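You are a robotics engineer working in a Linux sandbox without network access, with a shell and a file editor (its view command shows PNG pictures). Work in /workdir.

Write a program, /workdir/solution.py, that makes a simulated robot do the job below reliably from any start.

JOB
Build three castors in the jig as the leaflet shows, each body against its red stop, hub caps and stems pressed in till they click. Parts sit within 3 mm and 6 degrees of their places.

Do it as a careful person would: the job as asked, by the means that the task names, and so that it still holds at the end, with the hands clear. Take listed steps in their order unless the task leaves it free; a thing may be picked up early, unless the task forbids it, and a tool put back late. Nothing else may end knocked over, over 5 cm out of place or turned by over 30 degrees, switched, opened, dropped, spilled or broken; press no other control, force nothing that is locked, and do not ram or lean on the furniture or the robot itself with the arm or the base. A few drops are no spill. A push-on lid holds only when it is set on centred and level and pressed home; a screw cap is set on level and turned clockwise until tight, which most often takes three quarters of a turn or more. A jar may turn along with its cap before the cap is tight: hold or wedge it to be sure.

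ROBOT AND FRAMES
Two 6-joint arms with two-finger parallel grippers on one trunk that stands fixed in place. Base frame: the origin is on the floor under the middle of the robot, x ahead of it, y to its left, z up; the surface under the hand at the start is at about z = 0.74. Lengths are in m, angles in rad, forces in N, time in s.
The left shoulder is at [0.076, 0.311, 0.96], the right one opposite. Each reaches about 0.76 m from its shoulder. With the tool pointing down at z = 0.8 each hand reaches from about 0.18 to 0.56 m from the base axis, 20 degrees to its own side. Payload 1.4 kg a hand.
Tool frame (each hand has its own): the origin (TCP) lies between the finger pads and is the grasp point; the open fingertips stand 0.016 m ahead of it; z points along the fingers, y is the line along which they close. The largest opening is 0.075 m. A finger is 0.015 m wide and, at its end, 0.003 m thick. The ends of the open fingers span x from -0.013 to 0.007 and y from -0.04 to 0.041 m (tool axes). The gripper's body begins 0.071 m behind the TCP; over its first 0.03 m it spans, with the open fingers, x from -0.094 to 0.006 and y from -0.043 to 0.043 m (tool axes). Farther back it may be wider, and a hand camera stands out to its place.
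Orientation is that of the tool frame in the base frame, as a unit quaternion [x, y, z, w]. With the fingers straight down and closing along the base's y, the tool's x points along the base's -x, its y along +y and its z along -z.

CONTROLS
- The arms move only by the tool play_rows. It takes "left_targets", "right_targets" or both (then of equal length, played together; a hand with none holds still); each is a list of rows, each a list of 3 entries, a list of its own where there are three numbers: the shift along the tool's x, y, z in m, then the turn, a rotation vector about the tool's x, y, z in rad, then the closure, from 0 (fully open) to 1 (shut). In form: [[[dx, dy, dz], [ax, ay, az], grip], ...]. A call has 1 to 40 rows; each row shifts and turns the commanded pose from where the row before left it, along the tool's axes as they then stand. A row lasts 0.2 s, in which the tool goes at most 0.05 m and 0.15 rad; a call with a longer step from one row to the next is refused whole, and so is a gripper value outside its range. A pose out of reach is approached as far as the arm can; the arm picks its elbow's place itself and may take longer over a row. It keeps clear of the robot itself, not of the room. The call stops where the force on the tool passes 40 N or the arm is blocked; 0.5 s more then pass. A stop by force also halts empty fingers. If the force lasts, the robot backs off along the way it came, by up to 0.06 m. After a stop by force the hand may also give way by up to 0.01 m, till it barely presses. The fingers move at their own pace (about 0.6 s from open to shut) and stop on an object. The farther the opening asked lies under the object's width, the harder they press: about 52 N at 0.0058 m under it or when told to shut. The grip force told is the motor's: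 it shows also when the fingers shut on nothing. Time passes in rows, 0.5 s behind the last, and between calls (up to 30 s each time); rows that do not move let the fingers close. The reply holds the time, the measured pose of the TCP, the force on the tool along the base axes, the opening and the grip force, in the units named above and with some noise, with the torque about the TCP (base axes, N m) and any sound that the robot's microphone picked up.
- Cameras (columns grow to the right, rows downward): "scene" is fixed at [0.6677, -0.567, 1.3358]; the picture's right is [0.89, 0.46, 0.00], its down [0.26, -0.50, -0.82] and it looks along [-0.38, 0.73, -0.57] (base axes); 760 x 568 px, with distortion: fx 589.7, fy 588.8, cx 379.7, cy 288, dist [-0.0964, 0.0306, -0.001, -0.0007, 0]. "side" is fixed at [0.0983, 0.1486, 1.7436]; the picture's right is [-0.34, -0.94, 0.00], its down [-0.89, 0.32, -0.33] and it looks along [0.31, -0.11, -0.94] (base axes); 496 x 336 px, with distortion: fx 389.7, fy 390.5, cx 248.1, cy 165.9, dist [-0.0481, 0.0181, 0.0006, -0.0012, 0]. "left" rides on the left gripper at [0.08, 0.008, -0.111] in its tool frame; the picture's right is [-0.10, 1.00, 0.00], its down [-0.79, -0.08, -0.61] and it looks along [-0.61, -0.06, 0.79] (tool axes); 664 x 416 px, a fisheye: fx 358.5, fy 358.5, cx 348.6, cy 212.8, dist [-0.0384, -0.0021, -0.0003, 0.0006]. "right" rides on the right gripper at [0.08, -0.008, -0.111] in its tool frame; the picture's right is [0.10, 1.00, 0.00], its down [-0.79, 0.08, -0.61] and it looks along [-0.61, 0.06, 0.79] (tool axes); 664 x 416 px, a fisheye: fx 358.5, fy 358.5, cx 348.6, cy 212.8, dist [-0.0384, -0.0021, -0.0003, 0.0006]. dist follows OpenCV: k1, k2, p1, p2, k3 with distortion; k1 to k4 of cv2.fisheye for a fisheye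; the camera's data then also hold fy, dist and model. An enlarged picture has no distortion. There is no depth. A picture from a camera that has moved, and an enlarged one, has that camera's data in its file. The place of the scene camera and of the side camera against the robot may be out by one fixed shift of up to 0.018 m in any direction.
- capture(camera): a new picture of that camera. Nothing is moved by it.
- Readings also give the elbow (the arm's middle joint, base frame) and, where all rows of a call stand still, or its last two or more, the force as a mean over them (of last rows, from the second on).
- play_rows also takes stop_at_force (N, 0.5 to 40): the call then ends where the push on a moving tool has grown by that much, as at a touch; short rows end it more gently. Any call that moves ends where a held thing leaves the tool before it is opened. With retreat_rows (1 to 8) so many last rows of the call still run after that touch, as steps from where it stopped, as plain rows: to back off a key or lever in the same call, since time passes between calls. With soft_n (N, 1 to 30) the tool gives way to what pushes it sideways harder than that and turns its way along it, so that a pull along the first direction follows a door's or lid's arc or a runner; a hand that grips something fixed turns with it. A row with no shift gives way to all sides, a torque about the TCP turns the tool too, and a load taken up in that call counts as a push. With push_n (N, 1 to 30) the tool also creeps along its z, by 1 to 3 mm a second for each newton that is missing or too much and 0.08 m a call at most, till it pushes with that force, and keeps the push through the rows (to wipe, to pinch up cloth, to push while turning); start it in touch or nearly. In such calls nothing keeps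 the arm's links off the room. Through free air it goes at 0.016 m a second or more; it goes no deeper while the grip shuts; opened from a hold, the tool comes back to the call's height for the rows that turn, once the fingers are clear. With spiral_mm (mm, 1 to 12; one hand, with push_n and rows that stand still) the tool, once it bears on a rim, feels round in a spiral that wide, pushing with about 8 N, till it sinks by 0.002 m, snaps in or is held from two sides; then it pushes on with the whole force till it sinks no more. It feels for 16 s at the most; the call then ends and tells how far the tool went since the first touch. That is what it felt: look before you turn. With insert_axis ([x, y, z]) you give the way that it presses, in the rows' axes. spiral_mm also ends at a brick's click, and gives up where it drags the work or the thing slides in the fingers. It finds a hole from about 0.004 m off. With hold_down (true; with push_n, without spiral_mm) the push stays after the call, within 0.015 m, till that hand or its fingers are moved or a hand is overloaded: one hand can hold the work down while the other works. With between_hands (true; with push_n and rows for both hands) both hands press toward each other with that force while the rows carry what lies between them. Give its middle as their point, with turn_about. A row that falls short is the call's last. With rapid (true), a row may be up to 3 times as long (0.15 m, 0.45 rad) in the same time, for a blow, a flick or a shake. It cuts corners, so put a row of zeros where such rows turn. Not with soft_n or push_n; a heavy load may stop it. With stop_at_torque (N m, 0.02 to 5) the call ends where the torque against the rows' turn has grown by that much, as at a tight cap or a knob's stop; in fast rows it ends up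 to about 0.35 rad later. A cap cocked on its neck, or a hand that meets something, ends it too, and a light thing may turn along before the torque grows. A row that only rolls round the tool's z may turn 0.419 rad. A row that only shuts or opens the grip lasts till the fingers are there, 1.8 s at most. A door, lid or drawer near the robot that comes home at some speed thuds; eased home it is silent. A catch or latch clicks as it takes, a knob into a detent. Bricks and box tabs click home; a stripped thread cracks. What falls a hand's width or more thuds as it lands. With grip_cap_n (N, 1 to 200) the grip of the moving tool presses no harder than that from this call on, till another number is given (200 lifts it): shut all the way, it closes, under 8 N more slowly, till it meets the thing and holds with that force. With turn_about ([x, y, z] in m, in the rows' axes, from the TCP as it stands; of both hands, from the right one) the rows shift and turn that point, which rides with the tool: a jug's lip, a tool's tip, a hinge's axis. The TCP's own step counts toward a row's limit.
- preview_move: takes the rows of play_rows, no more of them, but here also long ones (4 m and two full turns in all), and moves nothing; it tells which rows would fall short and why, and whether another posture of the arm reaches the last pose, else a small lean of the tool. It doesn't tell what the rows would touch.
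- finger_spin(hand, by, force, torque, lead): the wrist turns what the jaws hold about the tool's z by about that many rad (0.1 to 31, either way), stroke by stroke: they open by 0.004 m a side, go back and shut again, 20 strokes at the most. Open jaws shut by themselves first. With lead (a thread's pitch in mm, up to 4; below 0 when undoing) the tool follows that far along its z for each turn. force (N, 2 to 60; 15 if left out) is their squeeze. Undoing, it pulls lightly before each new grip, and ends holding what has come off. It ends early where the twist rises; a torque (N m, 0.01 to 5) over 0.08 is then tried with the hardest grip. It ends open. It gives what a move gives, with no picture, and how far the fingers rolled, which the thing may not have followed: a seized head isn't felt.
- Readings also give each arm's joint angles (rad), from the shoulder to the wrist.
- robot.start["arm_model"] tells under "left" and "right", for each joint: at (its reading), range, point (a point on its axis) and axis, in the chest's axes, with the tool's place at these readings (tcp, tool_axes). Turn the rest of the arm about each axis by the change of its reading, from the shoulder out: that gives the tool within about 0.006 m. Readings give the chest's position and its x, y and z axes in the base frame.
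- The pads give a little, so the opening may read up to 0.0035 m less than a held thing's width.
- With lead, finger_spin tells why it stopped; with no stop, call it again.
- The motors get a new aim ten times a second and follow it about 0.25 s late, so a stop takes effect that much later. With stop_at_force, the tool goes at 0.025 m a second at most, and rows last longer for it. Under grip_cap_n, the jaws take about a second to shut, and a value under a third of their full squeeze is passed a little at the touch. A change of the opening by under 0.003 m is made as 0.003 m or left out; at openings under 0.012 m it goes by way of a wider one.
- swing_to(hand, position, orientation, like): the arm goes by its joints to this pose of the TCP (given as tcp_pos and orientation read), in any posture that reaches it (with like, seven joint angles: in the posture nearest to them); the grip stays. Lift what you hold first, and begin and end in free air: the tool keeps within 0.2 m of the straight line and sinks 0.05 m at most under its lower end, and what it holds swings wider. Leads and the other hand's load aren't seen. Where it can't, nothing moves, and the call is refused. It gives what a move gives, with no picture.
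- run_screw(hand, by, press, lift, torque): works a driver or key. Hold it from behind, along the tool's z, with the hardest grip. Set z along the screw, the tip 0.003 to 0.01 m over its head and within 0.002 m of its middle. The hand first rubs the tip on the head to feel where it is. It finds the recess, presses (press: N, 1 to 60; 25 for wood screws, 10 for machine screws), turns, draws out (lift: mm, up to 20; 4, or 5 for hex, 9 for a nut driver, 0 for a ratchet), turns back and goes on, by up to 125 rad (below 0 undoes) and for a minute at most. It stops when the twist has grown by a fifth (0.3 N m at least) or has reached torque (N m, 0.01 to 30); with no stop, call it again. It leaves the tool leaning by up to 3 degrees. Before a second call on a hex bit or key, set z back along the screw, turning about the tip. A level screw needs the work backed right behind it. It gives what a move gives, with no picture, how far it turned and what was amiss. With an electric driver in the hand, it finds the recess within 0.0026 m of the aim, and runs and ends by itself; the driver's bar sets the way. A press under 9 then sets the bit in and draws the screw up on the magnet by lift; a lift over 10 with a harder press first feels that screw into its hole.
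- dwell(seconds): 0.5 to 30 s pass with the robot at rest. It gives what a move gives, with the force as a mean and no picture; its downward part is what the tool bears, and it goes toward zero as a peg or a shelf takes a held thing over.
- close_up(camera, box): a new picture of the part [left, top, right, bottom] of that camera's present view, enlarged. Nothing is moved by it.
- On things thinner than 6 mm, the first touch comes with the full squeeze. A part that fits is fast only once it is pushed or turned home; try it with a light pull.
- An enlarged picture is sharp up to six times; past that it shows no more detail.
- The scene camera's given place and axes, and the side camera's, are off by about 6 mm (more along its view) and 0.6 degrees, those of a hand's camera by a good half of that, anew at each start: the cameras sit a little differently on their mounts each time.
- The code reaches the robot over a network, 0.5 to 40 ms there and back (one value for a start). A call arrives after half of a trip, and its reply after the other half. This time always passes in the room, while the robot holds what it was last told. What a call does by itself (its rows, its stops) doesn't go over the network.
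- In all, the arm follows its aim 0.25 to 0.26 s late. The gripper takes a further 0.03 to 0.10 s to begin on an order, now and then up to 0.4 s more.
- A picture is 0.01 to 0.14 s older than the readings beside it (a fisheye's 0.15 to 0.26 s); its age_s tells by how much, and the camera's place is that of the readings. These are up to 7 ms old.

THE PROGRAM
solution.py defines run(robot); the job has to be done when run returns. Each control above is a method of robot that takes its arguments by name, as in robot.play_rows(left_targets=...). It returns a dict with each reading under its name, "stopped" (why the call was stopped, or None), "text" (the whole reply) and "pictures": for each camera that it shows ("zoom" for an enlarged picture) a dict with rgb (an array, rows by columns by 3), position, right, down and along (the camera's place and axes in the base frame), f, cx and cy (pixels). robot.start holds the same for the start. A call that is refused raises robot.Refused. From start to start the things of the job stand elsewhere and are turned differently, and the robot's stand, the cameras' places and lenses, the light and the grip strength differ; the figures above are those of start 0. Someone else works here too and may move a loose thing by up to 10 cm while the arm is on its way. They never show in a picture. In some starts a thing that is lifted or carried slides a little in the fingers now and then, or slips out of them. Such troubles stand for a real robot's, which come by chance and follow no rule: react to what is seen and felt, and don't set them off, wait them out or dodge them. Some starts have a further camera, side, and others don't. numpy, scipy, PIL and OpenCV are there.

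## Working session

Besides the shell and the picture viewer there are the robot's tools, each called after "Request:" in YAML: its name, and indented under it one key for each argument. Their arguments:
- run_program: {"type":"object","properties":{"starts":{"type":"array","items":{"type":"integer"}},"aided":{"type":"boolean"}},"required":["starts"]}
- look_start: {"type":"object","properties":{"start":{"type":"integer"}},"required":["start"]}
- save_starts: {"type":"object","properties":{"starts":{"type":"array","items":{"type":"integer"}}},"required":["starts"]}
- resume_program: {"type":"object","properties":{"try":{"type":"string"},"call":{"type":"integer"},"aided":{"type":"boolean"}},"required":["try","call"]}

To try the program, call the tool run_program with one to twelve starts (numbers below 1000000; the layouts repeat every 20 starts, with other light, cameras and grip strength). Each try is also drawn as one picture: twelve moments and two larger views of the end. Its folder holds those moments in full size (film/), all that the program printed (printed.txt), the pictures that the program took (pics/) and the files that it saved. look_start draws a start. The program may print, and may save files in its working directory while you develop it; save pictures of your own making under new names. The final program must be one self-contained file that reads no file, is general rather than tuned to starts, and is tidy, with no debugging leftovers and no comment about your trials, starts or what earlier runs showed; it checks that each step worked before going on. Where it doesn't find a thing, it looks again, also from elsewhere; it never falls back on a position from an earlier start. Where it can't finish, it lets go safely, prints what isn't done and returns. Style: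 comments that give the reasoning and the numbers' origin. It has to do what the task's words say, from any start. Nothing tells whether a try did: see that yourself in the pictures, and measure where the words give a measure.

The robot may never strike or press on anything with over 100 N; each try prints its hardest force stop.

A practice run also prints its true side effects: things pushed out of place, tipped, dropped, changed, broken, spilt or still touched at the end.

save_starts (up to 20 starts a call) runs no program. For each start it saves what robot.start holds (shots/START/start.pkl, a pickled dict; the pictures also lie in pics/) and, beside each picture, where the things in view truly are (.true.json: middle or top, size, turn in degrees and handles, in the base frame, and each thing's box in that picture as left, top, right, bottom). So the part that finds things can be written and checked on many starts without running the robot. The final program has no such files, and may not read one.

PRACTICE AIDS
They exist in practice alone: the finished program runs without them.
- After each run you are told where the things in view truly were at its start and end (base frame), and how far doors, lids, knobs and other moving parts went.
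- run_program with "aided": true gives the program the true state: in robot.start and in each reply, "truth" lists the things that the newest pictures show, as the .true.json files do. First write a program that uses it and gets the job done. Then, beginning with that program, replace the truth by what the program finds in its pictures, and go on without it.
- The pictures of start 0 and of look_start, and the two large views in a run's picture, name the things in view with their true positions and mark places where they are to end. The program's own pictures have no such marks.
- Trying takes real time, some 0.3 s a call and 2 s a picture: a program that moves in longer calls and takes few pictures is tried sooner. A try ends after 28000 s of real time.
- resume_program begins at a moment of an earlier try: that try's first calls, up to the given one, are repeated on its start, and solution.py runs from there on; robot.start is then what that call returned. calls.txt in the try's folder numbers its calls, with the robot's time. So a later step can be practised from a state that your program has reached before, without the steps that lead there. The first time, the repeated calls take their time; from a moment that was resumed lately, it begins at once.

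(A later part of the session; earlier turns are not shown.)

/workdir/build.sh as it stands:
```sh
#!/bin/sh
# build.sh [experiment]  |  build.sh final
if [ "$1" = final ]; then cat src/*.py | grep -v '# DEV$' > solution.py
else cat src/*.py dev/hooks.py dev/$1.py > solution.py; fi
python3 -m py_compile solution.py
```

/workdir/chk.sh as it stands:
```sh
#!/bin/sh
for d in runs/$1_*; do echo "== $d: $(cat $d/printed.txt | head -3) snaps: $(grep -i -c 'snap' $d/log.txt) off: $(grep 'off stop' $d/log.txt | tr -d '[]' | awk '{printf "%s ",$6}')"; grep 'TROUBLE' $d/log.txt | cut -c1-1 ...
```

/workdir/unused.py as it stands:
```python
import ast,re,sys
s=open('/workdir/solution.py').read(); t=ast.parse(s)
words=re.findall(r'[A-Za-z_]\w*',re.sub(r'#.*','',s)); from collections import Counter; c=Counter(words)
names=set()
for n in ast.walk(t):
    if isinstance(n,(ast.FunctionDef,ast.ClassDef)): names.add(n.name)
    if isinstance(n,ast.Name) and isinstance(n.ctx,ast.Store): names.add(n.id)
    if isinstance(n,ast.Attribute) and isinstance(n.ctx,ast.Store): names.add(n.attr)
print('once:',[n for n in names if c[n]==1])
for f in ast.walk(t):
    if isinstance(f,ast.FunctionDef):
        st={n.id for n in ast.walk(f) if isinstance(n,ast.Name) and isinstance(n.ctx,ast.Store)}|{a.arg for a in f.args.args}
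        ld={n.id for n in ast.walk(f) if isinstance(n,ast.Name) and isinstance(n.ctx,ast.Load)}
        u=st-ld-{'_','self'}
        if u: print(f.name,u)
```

Request:
run_program:
  starts: [178,179,180,181,182,183,184,185,186,187,188,194]

```text
start 178: the program ran to its end; ended at 937 s after 558 calls; force stops 0; side effects: none; picture: runs/052_start178/film.png
truly, at the start (base frame, m): castor axle middle [0.271, 0.062, 0.78], turned -58.0 degrees; castor wheel middle [0.29, 0.453, 0.757], turned -135.0 degrees; castor wheel middle [0.302, 0.344, 0.757], turned 117.0 degrees; castor body middle [0.324, -0.027, 0.758], turned -90.0 degrees; castor axle middle [0.294, -0.117, 0.78], turned -113.0 degrees; castor wheel middle [0.394, 0.45, 0.757], turned -90.0 degrees; castor wheel middle [0.394, 0.37, 0.757], turned -90.0 degrees; castor body middle [0.414, -0.027, 0.758], turned -90.0 degrees; castor axle middle [0.585, -0.087, 0.78], turned 33.0 degrees; castor wheel middle [0.501, 0.484, 0.757], turned 64.0 degrees; castor wheel middle [0.474, 0.37, 0.757], turned -90.0 degrees; castor body middle [0.504, -0.027, 0.758], turned -90.0 degrees; hub cap middle [0.564, 0.225, 0.755], turned -90.0 degrees; castor stem middle [0.556, 0.441, 0.766], turned -90.0 degrees; hub cap middle [0.564, 0.165, 0.755], turned -90.0 degrees; castor stem middle [0.556, 0.386, 0.766], turned -90.0 degrees
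truly, at the end (base frame, m): castor axle middle [0.434, 0.091, 0.79], turned -35.0 degrees; castor wheel middle [0.435, 0.271, 0.77], turned 129.0 degrees; castor wheel middle [0.435, 0.27, 0.805], turned 92.0 degrees; castor body middle [0.425, 0.264, 0.788], turned -91.0 degrees; castor axle middle [0.435, 0.181, 0.79], turned -61.0 degrees; castor wheel middle [0.434, 0.091, 0.77], turned -175.0 degrees; castor wheel middle [0.434, 0.181, 0.77], turned -150.0 degrees; castor body middle [0.424, 0.083, 0.788], turned -90.0 degrees; castor axle middle [0.435, 0.271, 0.79], turned 69.0 degrees; castor wheel middle [0.435, 0.18, 0.805], turned 26.0 degrees; castor wheel middle [0.434, 0.09, 0.805], turned -126.0 degrees; castor body middle [0.425, 0.174, 0.788], turned -91.0 degrees; hub cap middle [0.434, 0.091, 0.821], turned -115.0 degrees; castor stem middle [0.391, 0.158, 0.788], turned -91.0 degrees; hub cap middle [0.435, 0.181, 0.821], turned -89.0 degrees; castor stem middle [0.392, 0.248, 0.788], turned -91.0 degrees

start 179: the program ran to its end; ended at 1260 s after 717 calls; force stops 0; side effects: none; picture: runs/052_start179/film.png
truly, at the start (base frame, m): castor axle middle [0.333, -0.025, 0.78], turned 33.0 degrees; castor wheel middle [0.265, 0.575, 0.757], turned 29.0 degrees; castor wheel middle [0.26, 0.423, 0.757], turned 155.0 degrees; castor body middle [0.289, 0.079, 0.758], turned -90.0 degrees; castor axle middle [0.294, -0.08, 0.747], turned 11.0 degrees; castor wheel middle [0.359, 0.556, 0.757], turned -90.0 degrees; castor wheel middle [0.359, 0.476, 0.757], turned -90.0 degrees; castor body middle [0.379, 0.079, 0.758], turned -90.0 degrees; castor axle middle [0.429, 0.006, 0.78], turned -90.0 degrees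; castor wheel middle [0.439, 0.556, 0.757], turned -90.0 degrees; castor wheel middle [0.573, 0.59, 0.757], turned 65.0 degrees; castor body middle [0.469, 0.079, 0.758], turned -90.0 degrees; hub cap middle [0.529, 0.331, 0.755], turned -90.0 degrees; castor stem middle [0.521, 0.547, 0.766], turned -90.0 degrees; hub cap middle [0.529, 0.271, 0.755], turned -90.0 degrees; castor stem middle [0.521, 0.492, 0.766], turned -90.0 degrees
truly, at the end (base frame, m): castor wheel middle [0.399, 0.287, 0.77], turned -78.0 degrees; castor wheel middle [0.398, 0.287, 0.805], turned 84.0 degrees; castor body middle [0.389, 0.37, 0.788], turned -89.0 degrees; castor axle middle [0.399, 0.377, 0.79], turned 83.0 degrees; castor wheel middle [0.399, 0.377, 0.77], turned -173.0 degrees; castor wheel middle [0.399, 0.197, 0.77], turned -163.0 degrees; castor body middle [0.388, 0.279, 0.788], turned -88.0 degrees; castor axle middle [0.398, 0.287, 0.79], turned -52.0 degrees; castor wheel middle [0.399, 0.197, 0.806], turned -150.0 degrees; castor wheel middle [0.399, 0.377, 0.805], turned 54.0 degrees; castor body middle [0.389, 0.19, 0.788], turned -89.0 degrees; hub cap middle [0.399, 0.197, 0.821], turned -114.0 degrees; castor stem middle [0.356, 0.353, 0.788], turned -89.0 degrees; hub cap middle [0.398, 0.287, 0.821], turned -77.0 degrees; castor stem middle [0.356, 0.262, 0.788], turned -88.0 degrees; hub cap middle [0.399, 0.377, 0.821], turned -66.0 degrees

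start 180: the program ran to its end; ended at 1002 s after 634 calls; force stops 0; side effects: none; picture: runs/052_start180/film.png
truly, at the start (base frame, m): castor axle middle [0.306, 0.005, 0.78], turned -144.0 degrees; castor wheel middle [0.35, 0.415, 0.757], turned -90.0 degrees; castor wheel middle [0.35, 0.335, 0.757], turned -90.0 degrees; castor body middle [0.36, -0.062, 0.758], turned -90.0 degrees; castor axle middle [0.307, -0.147, 0.78], turned -175.0 degrees; castor wheel middle [0.43, 0.415, 0.757], turned -90.0 degrees; castor wheel middle [0.43, 0.335, 0.757], turned -90.0 degrees; castor body middle [0.45, -0.062, 0.758], turned -90.0 degrees; castor axle middle [0.528, -0.153, 0.78], turned -54.0 degrees; castor wheel middle [0.51, 0.415, 0.757], turned -90.0 degrees; castor wheel middle [0.51, 0.335, 0.757], turned -90.0 degrees; castor body middle [0.54, -0.062, 0.758], turned -90.0 degrees; hub cap middle [0.6, 0.19, 0.755], turned -90.0 degrees; castor stem middle [0.592, 0.406, 0.766], turned -90.0 degrees; hub cap middle [0.6, 0.13, 0.755], turned -90.0 degrees; castor stem middle [0.592, 0.351, 0.766], turned -90.0 degrees
truly, at the end (base frame, m): castor axle middle [0.47, 0.055, 0.79], turned -132.0 degrees; castor wheel middle [0.47, 0.235, 0.77], turned -175.0 degrees; castor wheel middle [0.47, 0.144, 0.805], turned -127.0 degrees; castor body middle [0.46, 0.137, 0.788], turned -90.0 degrees; castor axle middle [0.47, 0.145, 0.79], turned -141.0 degrees; castor wheel middle [0.47, 0.145, 0.77], turned -163.0 degrees; castor wheel middle [0.47, 0.055, 0.77], turned -150.0 degrees; castor body middle [0.46, 0.048, 0.788], turned -90.0 degrees; castor axle middle [0.47, 0.235, 0.79], turned -18.0 degrees; castor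 wheel middle [0.47, 0.235, 0.806], turned -114.0 degrees; castor wheel middle [0.47, 0.055, 0.805], turned -122.0 degrees; castor body middle [0.46, 0.228, 0.788], turned -90.0 degrees; hub cap middle [0.47, 0.055, 0.821], turned -66.0 degrees; castor stem middle [0.427, 0.212, 0.788], turned -90.0 degrees; hub cap middle [0.47, 0.145, 0.821], turned -54.0 degrees; castor stem middle [0.427, 0.122, 0.788], turned -90.0 degrees

start 181: the program ran to its end; ended at 1209 s after 734 calls; force stops 0; side effects: none; picture: runs/052_start181/film.png
truly, at the start (base frame, m): castor axle middle [0.319, 0.018, 0.78], turned 30.0 degrees; castor wheel middle [0.35, 0.415, 0.757], turned -90.0 degrees; castor wheel middle [0.331, 0.26, 0.757], turned -40.0 degrees; castor body middle [0.36, -0.062, 0.758], turned -90.0 degrees; castor axle middle [0.323, -0.185, 0.772], turned 119.0 degrees; castor wheel middle [0.43, 0.415, 0.757], turned -90.0 degrees; castor wheel middle [0.43, 0.335, 0.757], turned -90.0 degrees; castor body middle [0.45, -0.062, 0.758], turned -90.0 degrees; castor axle middle [0.547, -0.214, 0.747], turned -178.0 degrees; castor wheel middle [0.522, 0.445, 0.757], turned -118.0 degrees; castor wheel middle [0.51, 0.335, 0.757], turned -90.0 degrees; castor body middle [0.54, -0.062, 0.758], turned -90.0 degrees; hub cap middle [0.6, 0.19, 0.755], turned -90.0 degrees; castor stem middle [0.592, 0.406, 0.766], turned -90.0 degrees; hub cap middle [0.6, 0.13, 0.755], turned -90.0 degrees; castor stem middle [0.592, 0.351, 0.766], turned -90.0 degrees
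truly, at the end (base frame, m): castor axle middle [0.47, 0.055, 0.79], turned 54.0 degrees; castor wheel middle [0.47, 0.235, 0.77], turned -173.0 degrees; castor wheel middle [0.47, 0.145, 0.805], turned -53.0 degrees; castor body middle [0.46, 0.049, 0.788], turned -90.0 degrees; castor axle middle [0.47, 0.145, 0.79], turned 154.0 degrees; castor wheel middle [0.47, 0.055, 0.77], turned -163.0 degrees; castor wheel middle [0.47, 0.145, 0.77], turned -162.0 degrees; castor body middle [0.46, 0.138, 0.788], turned -91.0 degrees; castor axle middle [0.47, 0.235, 0.79], turned -87.0 degrees; castor wheel middle [0.471, 0.235, 0.805], turned -155.0 degrees; castor wheel middle [0.47, 0.056, 0.805], turned -114.0 degrees; castor body middle [0.461, 0.228, 0.788], turned -91.0 degrees; hub cap middle [0.47, 0.055, 0.821], turned -67.0 degrees; castor stem middle [0.427, 0.213, 0.788], turned -91.0 degrees; hub cap middle [0.47, 0.145, 0.821], turned -53.0 degrees; castor stem middle [0.427, 0.033, 0.788], turned -90.0 degrees

start 182: the program ran to its end; ended at 1233 s after 670 calls; force stops 0; side effects: none; picture: runs/052_start182/film.png
truly, at the start (base frame, m): castor axle middle [0.299, -0.09, 0.78], turned -139.0 degrees; castor wheel middle [0.279, 0.486, 0.757], turned -90.0 degrees; castor wheel middle [0.269, 0.346, 0.757], turned 102.0 degrees; castor body middle [0.289, 0.009, 0.758], turned -90.0 degrees; castor axle middle [0.566, -0.013, 0.78], turned 178.0 degrees; castor wheel middle [0.578, 0.517, 0.757], turned 125.0 degrees; castor wheel middle [0.359, 0.406, 0.757], turned -90.0 degrees; castor body middle [0.379, 0.009, 0.758], turned -90.0 degrees; castor axle middle [0.473, -0.149, 0.747], turned 1.0 degrees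; castor wheel middle [0.412, 0.511, 0.757], turned 96.0 degrees; castor wheel middle [0.439, 0.406, 0.757], turned -90.0 degrees; castor body middle [0.469, 0.009, 0.758], turned -90.0 degrees; hub cap middle [0.529, 0.261, 0.755], turned -90.0 degrees; castor stem middle [0.521, 0.476, 0.766], turned -90.0 degrees; hub cap middle [0.529, 0.201, 0.755], turned -90.0 degrees; castor stem middle [0.521, 0.421, 0.766], turned -90.0 degrees
truly, at the end (base frame, m): castor axle middle [0.399, 0.126, 0.79], turned -103.0 degrees; castor wheel middle [0.399, 0.216, 0.77], turned 163.0 degrees; castor wheel middle [0.4, 0.216, 0.805], turned 29.0 degrees; castor body middle [0.39, 0.299, 0.788], turned -91.0 degrees; castor axle middle [0.4, 0.216, 0.79], turned -157.0 degrees; castor wheel middle [0.4, 0.305, 0.805], turned 99.0 degrees; castor wheel middle [0.399, 0.126, 0.77], turned -162.0 degrees; castor body middle [0.389, 0.119, 0.788], turned -90.0 degrees; castor axle middle [0.4, 0.306, 0.79], turned 80.0 degrees; castor wheel middle [0.399, 0.306, 0.77], turned 11.0 degrees; castor wheel middle [0.399, 0.126, 0.806], turned -166.0 degrees; castor body middle [0.39, 0.209, 0.788], turned -91.0 degrees; hub cap middle [0.399, 0.126, 0.821], turned -114.0 degrees; castor stem middle [0.356, 0.283, 0.788], turned -91.0 degrees; hub cap middle [0.4, 0.216, 0.821], turned -88.0 degrees; castor stem middle [0.356, 0.103, 0.788], turned -90.0 degrees

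start 183: the program ran to its end; ended at 1144 s after 648 calls; force stops 0; side effects: none; picture: runs/052_start183/film.png
truly, at the start (base frame, m): castor axle middle [0.494, -0.148, 0.747], turned -5.0 degrees; castor wheel middle [0.279, 0.486, 0.757], turned -90.0 degrees; castor wheel middle [0.255, 0.326, 0.757], turned -40.0 degrees; castor body middle [0.289, 0.009, 0.758], turned -90.0 degrees; castor axle middle [0.255, -0.083, 0.78], turned 114.0 degrees; castor wheel middle [0.359, 0.486, 0.757], turned -90.0 degrees; castor wheel middle [0.359, 0.406, 0.757], turned -90.0 degrees; castor body middle [0.379, 0.009, 0.758], turned -90.0 degrees; castor axle middle [0.514, -0.074, 0.78], turned -128.0 degrees; castor wheel middle [0.581, 0.515, 0.757], turned -41.0 degrees; castor wheel middle [0.439, 0.406, 0.757], turned -90.0 degrees; castor body middle [0.469, 0.009, 0.758], turned -90.0 degrees; hub cap middle [0.529, 0.261, 0.755], turned -90.0 degrees; castor stem middle [0.521, 0.476, 0.766], turned -90.0 degrees; hub cap middle [0.529, 0.201, 0.755], turned -90.0 degrees; castor stem middle [0.521, 0.421, 0.766], turned -90.0 degrees
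truly, at the end (base frame, m): castor axle middle [0.4, 0.306, 0.79], turned 138.0 degrees; castor wheel middle [0.399, 0.125, 0.77], turned 163.0 degrees; castor wheel middle [0.4, 0.216, 0.805], turned -113.0 degrees; castor body middle [0.39, 0.299, 0.788], turned -91.0 degrees; castor axle middle [0.398, 0.125, 0.79], turned 140.0 degrees; castor wheel middle [0.399, 0.216, 0.77], turned -173.0 degrees; castor wheel middle [0.399, 0.306, 0.77], turned -163.0 degrees; castor body middle [0.388, 0.118, 0.788], turned -90.0 degrees; castor axle middle [0.399, 0.216, 0.79], turned -105.0 degrees; castor wheel middle [0.4, 0.306, 0.805], turned -66.0 degrees; castor wheel middle [0.398, 0.126, 0.806], turned -128.0 degrees; castor body middle [0.39, 0.209, 0.788], turned -91.0 degrees; hub cap middle [0.398, 0.125, 0.821], turned -113.0 degrees; castor stem middle [0.355, 0.102, 0.788], turned -90.0 degrees; hub cap middle [0.399, 0.216, 0.821], turned -90.0 degrees; castor stem middle [0.356, 0.284, 0.788], turned -91.0 degrees

start 184: the program ran to its end; ended at 1079 s after 648 calls; force stops 0; side effects: none; picture: runs/052_start184/film.png
truly, at the start (base frame, m): castor axle middle [0.322, -0.091, 0.78], turned 134.0 degrees; castor wheel middle [0.264, 0.508, 0.757], turned 137.0 degrees; castor wheel middle [0.264, 0.387, 0.757], turned 52.0 degrees; castor body middle [0.289, 0.009, 0.758], turned -90.0 degrees; castor axle middle [0.344, -0.057, 0.78], turned -2.0 degrees; castor wheel middle [0.359, 0.486, 0.757], turned -90.0 degrees; castor wheel middle [0.359, 0.406, 0.757], turned -90.0 degrees; castor body middle [0.379, 0.009, 0.758], turned -90.0 degrees; castor axle middle [0.504, -0.094, 0.78], turned -49.0 degrees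; castor wheel middle [0.439, 0.486, 0.757], turned -90.0 degrees; castor wheel middle [0.439, 0.406, 0.757], turned -90.0 degrees; castor body middle [0.469, 0.009, 0.758], turned -90.0 degrees; hub cap middle [0.529, 0.261, 0.755], turned -90.0 degrees; castor stem middle [0.521, 0.476, 0.766], turned -90.0 degrees; hub cap middle [0.529, 0.201, 0.755], turned -90.0 degrees; castor stem middle [0.521, 0.421, 0.766], turned -90.0 degrees
truly, at the end (base frame, m): castor axle middle [0.4, 0.216, 0.79], turned -178.0 degrees; castor wheel middle [0.399, 0.305, 0.77], turned 30.0 degrees; castor wheel middle [0.4, 0.305, 0.805], turned -10.0 degrees; castor body middle [0.39, 0.298, 0.788], turned -91.0 degrees; castor axle middle [0.399, 0.126, 0.79], turned 22.0 degrees; castor wheel middle [0.399, 0.126, 0.77], turned -174.0 degrees; castor wheel middle [0.399, 0.216, 0.77], turned -150.0 degrees; castor body middle [0.389, 0.119, 0.788], turned -89.0 degrees; castor axle middle [0.4, 0.305, 0.79], turned -1.0 degrees; castor wheel middle [0.399, 0.216, 0.805], turned -126.0 degrees; castor wheel middle [0.399, 0.126, 0.805], turned -137.0 degrees; castor body middle [0.389, 0.209, 0.788], turned -90.0 degrees; hub cap middle [0.399, 0.126, 0.821], turned -112.0 degrees; castor stem middle [0.356, 0.283, 0.788], turned -91.0 degrees; hub cap middle [0.399, 0.216, 0.821], turned -90.0 degrees; castor stem middle [0.356, 0.193, 0.788], turned -90.0 degrees

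start 185: the program ran to its end; ended at 1160 s after 674 calls; force stops 0; side effects: none; picture: runs/052_start185/film.png
truly, at the start (base frame, m): castor axle middle [0.343, -0.105, 0.747], turned 178.0 degrees; castor wheel middle [0.314, 0.521, 0.757], turned -90.0 degrees; castor wheel middle [0.314, 0.406, 0.757], turned 48.0 degrees; castor body middle [0.324, 0.044, 0.758], turned -90.0 degrees; castor axle middle [0.301, -0.047, 0.78], turned -47.0 degrees; castor wheel middle [0.394, 0.521, 0.757], turned -90.0 degrees; castor wheel middle [0.394, 0.441, 0.757], turned -90.0 degrees; castor body middle [0.414, 0.044, 0.758], turned -90.0 degrees; castor axle middle [0.28, 0.105, 0.78], turned -95.0 degrees; castor wheel middle [0.474, 0.521, 0.757], turned -90.0 degrees; castor wheel middle [0.627, 0.541, 0.757], turned -19.0 degrees; castor body middle [0.504, 0.044, 0.758], turned -90.0 degrees; hub cap middle [0.564, 0.296, 0.755], turned -90.0 degrees; castor stem middle [0.556, 0.512, 0.766], turned -90.0 degrees; hub cap middle [0.564, 0.236, 0.755], turned -90.0 degrees; castor stem middle [0.556, 0.457, 0.766], turned -90.0 degrees
truly, at the end (base frame, m): castor axle middle [0.435, 0.341, 0.79], turned -33.0 degrees; castor wheel middle [0.435, 0.251, 0.77], turned -174.0 degrees; castor wheel middle [0.435, 0.341, 0.77], turned -22.0 degrees; castor body middle [0.425, 0.334, 0.788], turned -90.0 degrees; castor axle middle [0.435, 0.251, 0.79], turned 1.0 degrees; castor wheel middle [0.434, 0.162, 0.805], turned -157.0 degrees; castor wheel middle [0.435, 0.162, 0.77], turned -175.0 degrees; castor body middle [0.424, 0.155, 0.788], turned -89.0 degrees; castor axle middle [0.434, 0.162, 0.79], turned -78.0 degrees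; castor wheel middle [0.435, 0.251, 0.805], turned -126.0 degrees; castor wheel middle [0.435, 0.341, 0.806], turned -30.0 degrees; castor body middle [0.425, 0.244, 0.788], turned -91.0 degrees; hub cap middle [0.434, 0.162, 0.821], turned -116.0 degrees; castor stem middle [0.392, 0.318, 0.788], turned -90.0 degrees; hub cap middle [0.435, 0.251, 0.821], turned -89.0 degrees; castor stem middle [0.392, 0.229, 0.788], turned -91.0 degrees

start 186: the program ran to its end; ended at 1117 s after 661 calls; force stops 0; side effects: none; picture: runs/052_start186/film.png
truly, at the start (base frame, m): castor axle middle [0.276, -0.034, 0.78], turned 12.0 degrees; castor wheel middle [0.314, 0.521, 0.757], turned -90.0 degrees; castor wheel middle [0.314, 0.441, 0.757], turned -90.0 degrees; castor body middle [0.324, 0.044, 0.758], turned -90.0 degrees; castor axle middle [0.394, -0.029, 0.78], turned -90.0 degrees; castor wheel middle [0.394, 0.521, 0.757], turned -90.0 degrees; castor wheel middle [0.394, 0.441, 0.757], turned -90.0 degrees; castor body middle [0.414, 0.044, 0.758], turned -90.0 degrees; castor axle middle [0.36, -0.105, 0.747], turned -5.0 degrees; castor wheel middle [0.491, 0.546, 0.757], turned 62.0 degrees; castor wheel middle [0.474, 0.441, 0.757], turned -90.0 degrees; castor body middle [0.504, 0.044, 0.758], turned -90.0 degrees; hub cap middle [0.564, 0.296, 0.755], turned -90.0 degrees; castor stem middle [0.556, 0.512, 0.766], turned -90.0 degrees; hub cap middle [0.564, 0.236, 0.755], turned -90.0 degrees; castor stem middle [0.556, 0.457, 0.766], turned -90.0 degrees
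truly, at the end (base frame, m): castor axle middle [0.435, 0.161, 0.79], turned 49.0 degrees; castor wheel middle [0.435, 0.252, 0.77], turned -173.0 degrees; castor wheel middle [0.434, 0.341, 0.77], turned -162.0 degrees; castor body middle [0.425, 0.334, 0.788], turned -90.0 degrees; castor axle middle [0.435, 0.252, 0.79], turned -52.0 degrees; castor wheel middle [0.435, 0.161, 0.805], turned -151.0 degrees; castor wheel middle [0.435, 0.161, 0.77], turned -175.0 degrees; castor body middle [0.424, 0.154, 0.788], turned -90.0 degrees; castor axle middle [0.435, 0.341, 0.79], turned 148.0 degrees; castor wheel middle [0.435, 0.341, 0.805], turned 49.0 degrees; castor wheel middle [0.434, 0.252, 0.805], turned -125.0 degrees; castor body middle [0.424, 0.245, 0.788], turned -89.0 degrees; hub cap middle [0.435, 0.161, 0.821], turned -114.0 degrees; castor stem middle [0.392, 0.318, 0.788], turned -90.0 degrees; hub cap middle [0.435, 0.252, 0.821], turned -89.0 degrees; castor stem middle [0.391, 0.228, 0.788], turned -89.0 degrees

start 187: the program ran to its end; ended at 1094 s after 647 calls; force stops 0; side effects: none; picture: runs/052_start187/film.png
truly, at the start (base frame, m): castor axle middle [0.351, -0.122, 0.78], turned 161.0 degrees; castor wheel middle [0.314, 0.45, 0.757], turned -90.0 degrees; castor wheel middle [0.314, 0.37, 0.757], turned -90.0 degrees; castor body middle [0.324, -0.027, 0.758], turned -90.0 degrees; castor axle middle [0.535, -0.097, 0.78], turned 138.0 degrees; castor wheel middle [0.394, 0.45, 0.757], turned -90.0 degrees; castor wheel middle [0.394, 0.37, 0.757], turned -90.0 degrees; castor body middle [0.414, -0.027, 0.758], turned -90.0 degrees; castor axle middle [0.286, -0.176, 0.747], turned -14.0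 degrees; castor wheel middle [0.474, 0.45, 0.757], turned -90.0 degrees; castor wheel middle [0.474, 0.37, 0.757], turned -90.0 degrees; castor body middle [0.504, -0.027, 0.758], turned -90.0 degrees; hub cap middle [0.564, 0.225, 0.755], turned -90.0 degrees; castor stem middle [0.556, 0.441, 0.766], turned -90.0 degrees; hub cap middle [0.564, 0.165, 0.755], turned -90.0 degrees; castor stem middle [0.556, 0.386, 0.766], turned -90.0 degrees
truly, at the end (base frame, m): castor axle middle [0.435, 0.091, 0.79], turned -174.0 degrees; castor wheel middle [0.435, 0.271, 0.77], turned -174.0 degrees; castor wheel middle [0.435, 0.27, 0.805], turned -126.0 degrees; castor body middle [0.425, 0.263, 0.788], turned -90.0 degrees; castor axle middle [0.435, 0.181, 0.79], turned 144.0 degrees; castor wheel middle [0.434, 0.091, 0.77], turned -174.0 degrees; castor wheel middle [0.435, 0.181, 0.77], turned -163.0 degrees; castor body middle [0.425, 0.084, 0.788], turned -91.0 degrees; castor axle middle [0.435, 0.271, 0.79], turned 159.0 degrees; castor wheel middle [0.435, 0.181, 0.805], turned -139.0 degrees; castor wheel middle [0.435, 0.09, 0.805], turned -133.0 degrees; castor body middle [0.425, 0.174, 0.788], turned -90.0 degrees; hub cap middle [0.435, 0.091, 0.821], turned -113.0 degrees; castor stem middle [0.392, 0.248, 0.788], turned -90.0 degrees; hub cap middle [0.435, 0.181, 0.821], turned -107.0 degrees; castor stem middle [0.391, 0.158, 0.788], turned -90.0 degrees

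start 188: the program ran to its end; ended at 938 s after 566 calls; force stops 0; side effects: none; picture: runs/052_start188/film.png
truly, at the start (base frame, m): castor axle middle [0.324, -0.17, 0.78], turned -90.0 degrees; castor wheel middle [0.29, 0.366, 0.757], turned 42.0 degrees; castor wheel middle [0.298, 0.228, 0.757], turned 58.0 degrees; castor body middle [0.324, -0.097, 0.758], turned -90.0 degrees; castor axle middle [0.277, 0.033, 0.78], turned 28.0 degrees; castor wheel middle [0.394, 0.38, 0.757], turned -90.0 degrees; castor wheel middle [0.394, 0.3, 0.757], turned -90.0 degrees; castor body middle [0.414, -0.097, 0.758], turned -90.0 degrees; castor axle middle [0.359, -0.196, 0.78], turned 99.0 degrees; castor wheel middle [0.474, 0.38, 0.757], turned -90.0 degrees; castor wheel middle [0.474, 0.3, 0.757], turned -90.0 degrees; castor body middle [0.504, -0.097, 0.758], turned -90.0 degrees; hub cap middle [0.564, 0.155, 0.755], turned -90.0 degrees; castor stem middle [0.556, 0.37, 0.766], turned -90.0 degrees; hub cap middle [0.564, 0.095, 0.755], turned -90.0 degrees; castor stem middle [0.556, 0.315, 0.766], turned -90.0 degrees
truly, at the end (base frame, m): castor wheel middle [0.435, 0.199, 0.805], turned -22.0 degrees; castor wheel middle [0.434, 0.11, 0.805], turned 81.0 degrees; castor body middle [0.425, 0.193, 0.788], turned -91.0 degrees; castor axle middle [0.435, 0.02, 0.79], turned 53.0 degrees; castor wheel middle [0.434, 0.02, 0.77], turned -162.0 degrees; castor wheel middle [0.435, 0.11, 0.77], turned -150.0 degrees; castor body middle [0.425, 0.103, 0.788], turned -90.0 degrees; castor axle middle [0.435, 0.2, 0.79], turned 144.0 degrees; castor wheel middle [0.435, 0.02, 0.805], turned -138.0 degrees; castor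 wheel middle [0.435, 0.2, 0.77], turned -152.0 degrees; castor body middle [0.425, 0.013, 0.788], turned -90.0 degrees; hub cap middle [0.435, 0.02, 0.821], turned -113.0 degrees; castor stem middle [0.391, -0.003, 0.788], turned -90.0 degrees; hub cap middle [0.435, 0.11, 0.821], turned -90.0 degrees; castor stem middle [0.392, 0.177, 0.788], turned -91.0 degrees; hub cap middle [0.435, 0.2, 0.821], turned -46.0 degrees

start 194: the program ran to its end; ended at 1117 s after 637 calls; force stops 0; side effects: none; picture: runs/052_start194/film.png
truly, at the start (base frame, m): castor axle middle [0.708, 0.016, 0.78], turned 8.0 degrees; castor wheel middle [0.362, 0.496, 0.757], turned 10.0 degrees; castor wheel middle [0.211, 0.184, 0.757], turned -45.0 degrees; castor body middle [0.498, -0.09, 0.758], turned -45.0 degrees; castor axle middle [0.362, -0.033, 0.78], turned 124.0 degrees; castor wheel middle [0.211, 0.297, 0.757], turned -45.0 degrees; castor wheel middle [0.267, 0.241, 0.757], turned -45.0 degrees; castor body middle [0.562, -0.026, 0.758], turned -45.0 degrees; castor axle middle [0.513, -0.181, 0.78], turned -17.0 degrees; castor wheel middle [0.267, 0.354, 0.757], turned -45.0 degrees; castor wheel middle [0.324, 0.297, 0.757], turned -45.0 degrees; castor body middle [0.626, 0.038, 0.758], turned -45.0 degrees; hub cap middle [0.49, 0.258, 0.755], turned -45.0 degrees; castor stem middle [0.332, 0.405, 0.766], turned -45.0 degrees; hub cap middle [0.532, 0.216, 0.755], turned -45.0 degrees; castor stem middle [0.371, 0.366, 0.766], turned -45.0 degrees
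truly, at the end (base frame, m): castor axle middle [0.367, 0.199, 0.79], turned 80.0 degrees; castor wheel middle [0.493, 0.071, 0.77], turned -50.0 degrees; castor wheel middle [0.43, 0.135, 0.805], turned -142.0 degrees; castor body middle [0.491, 0.059, 0.788], turned -46.0 degrees; castor axle middle [0.493, 0.071, 0.79], turned 147.0 degrees; castor wheel middle [0.367, 0.199, 0.805], turned 2.0 degrees; castor wheel middle [0.366, 0.199, 0.77], turned -9.0 degrees; castor body middle [0.427, 0.123, 0.788], turned -46.0 degrees; castor axle middle [0.429, 0.135, 0.79], turned 19.0 degrees; castor wheel middle [0.493, 0.071, 0.805], turned -139.0 degrees; castor wheel middle [0.43, 0.135, 0.77], turned -57.0 degrees; castor body middle [0.364, 0.187, 0.788], turned -46.0 degrees; hub cap middle [0.493, 0.071, 0.821], turned -70.0 degrees; castor stem middle [0.415, 0.089, 0.788], turned -46.0 degrees; hub cap middle [0.429, 0.135, 0.821], turned -57.0 degrees; castor stem middle [0.478, 0.025, 0.788], turned -46.0 degrees
```

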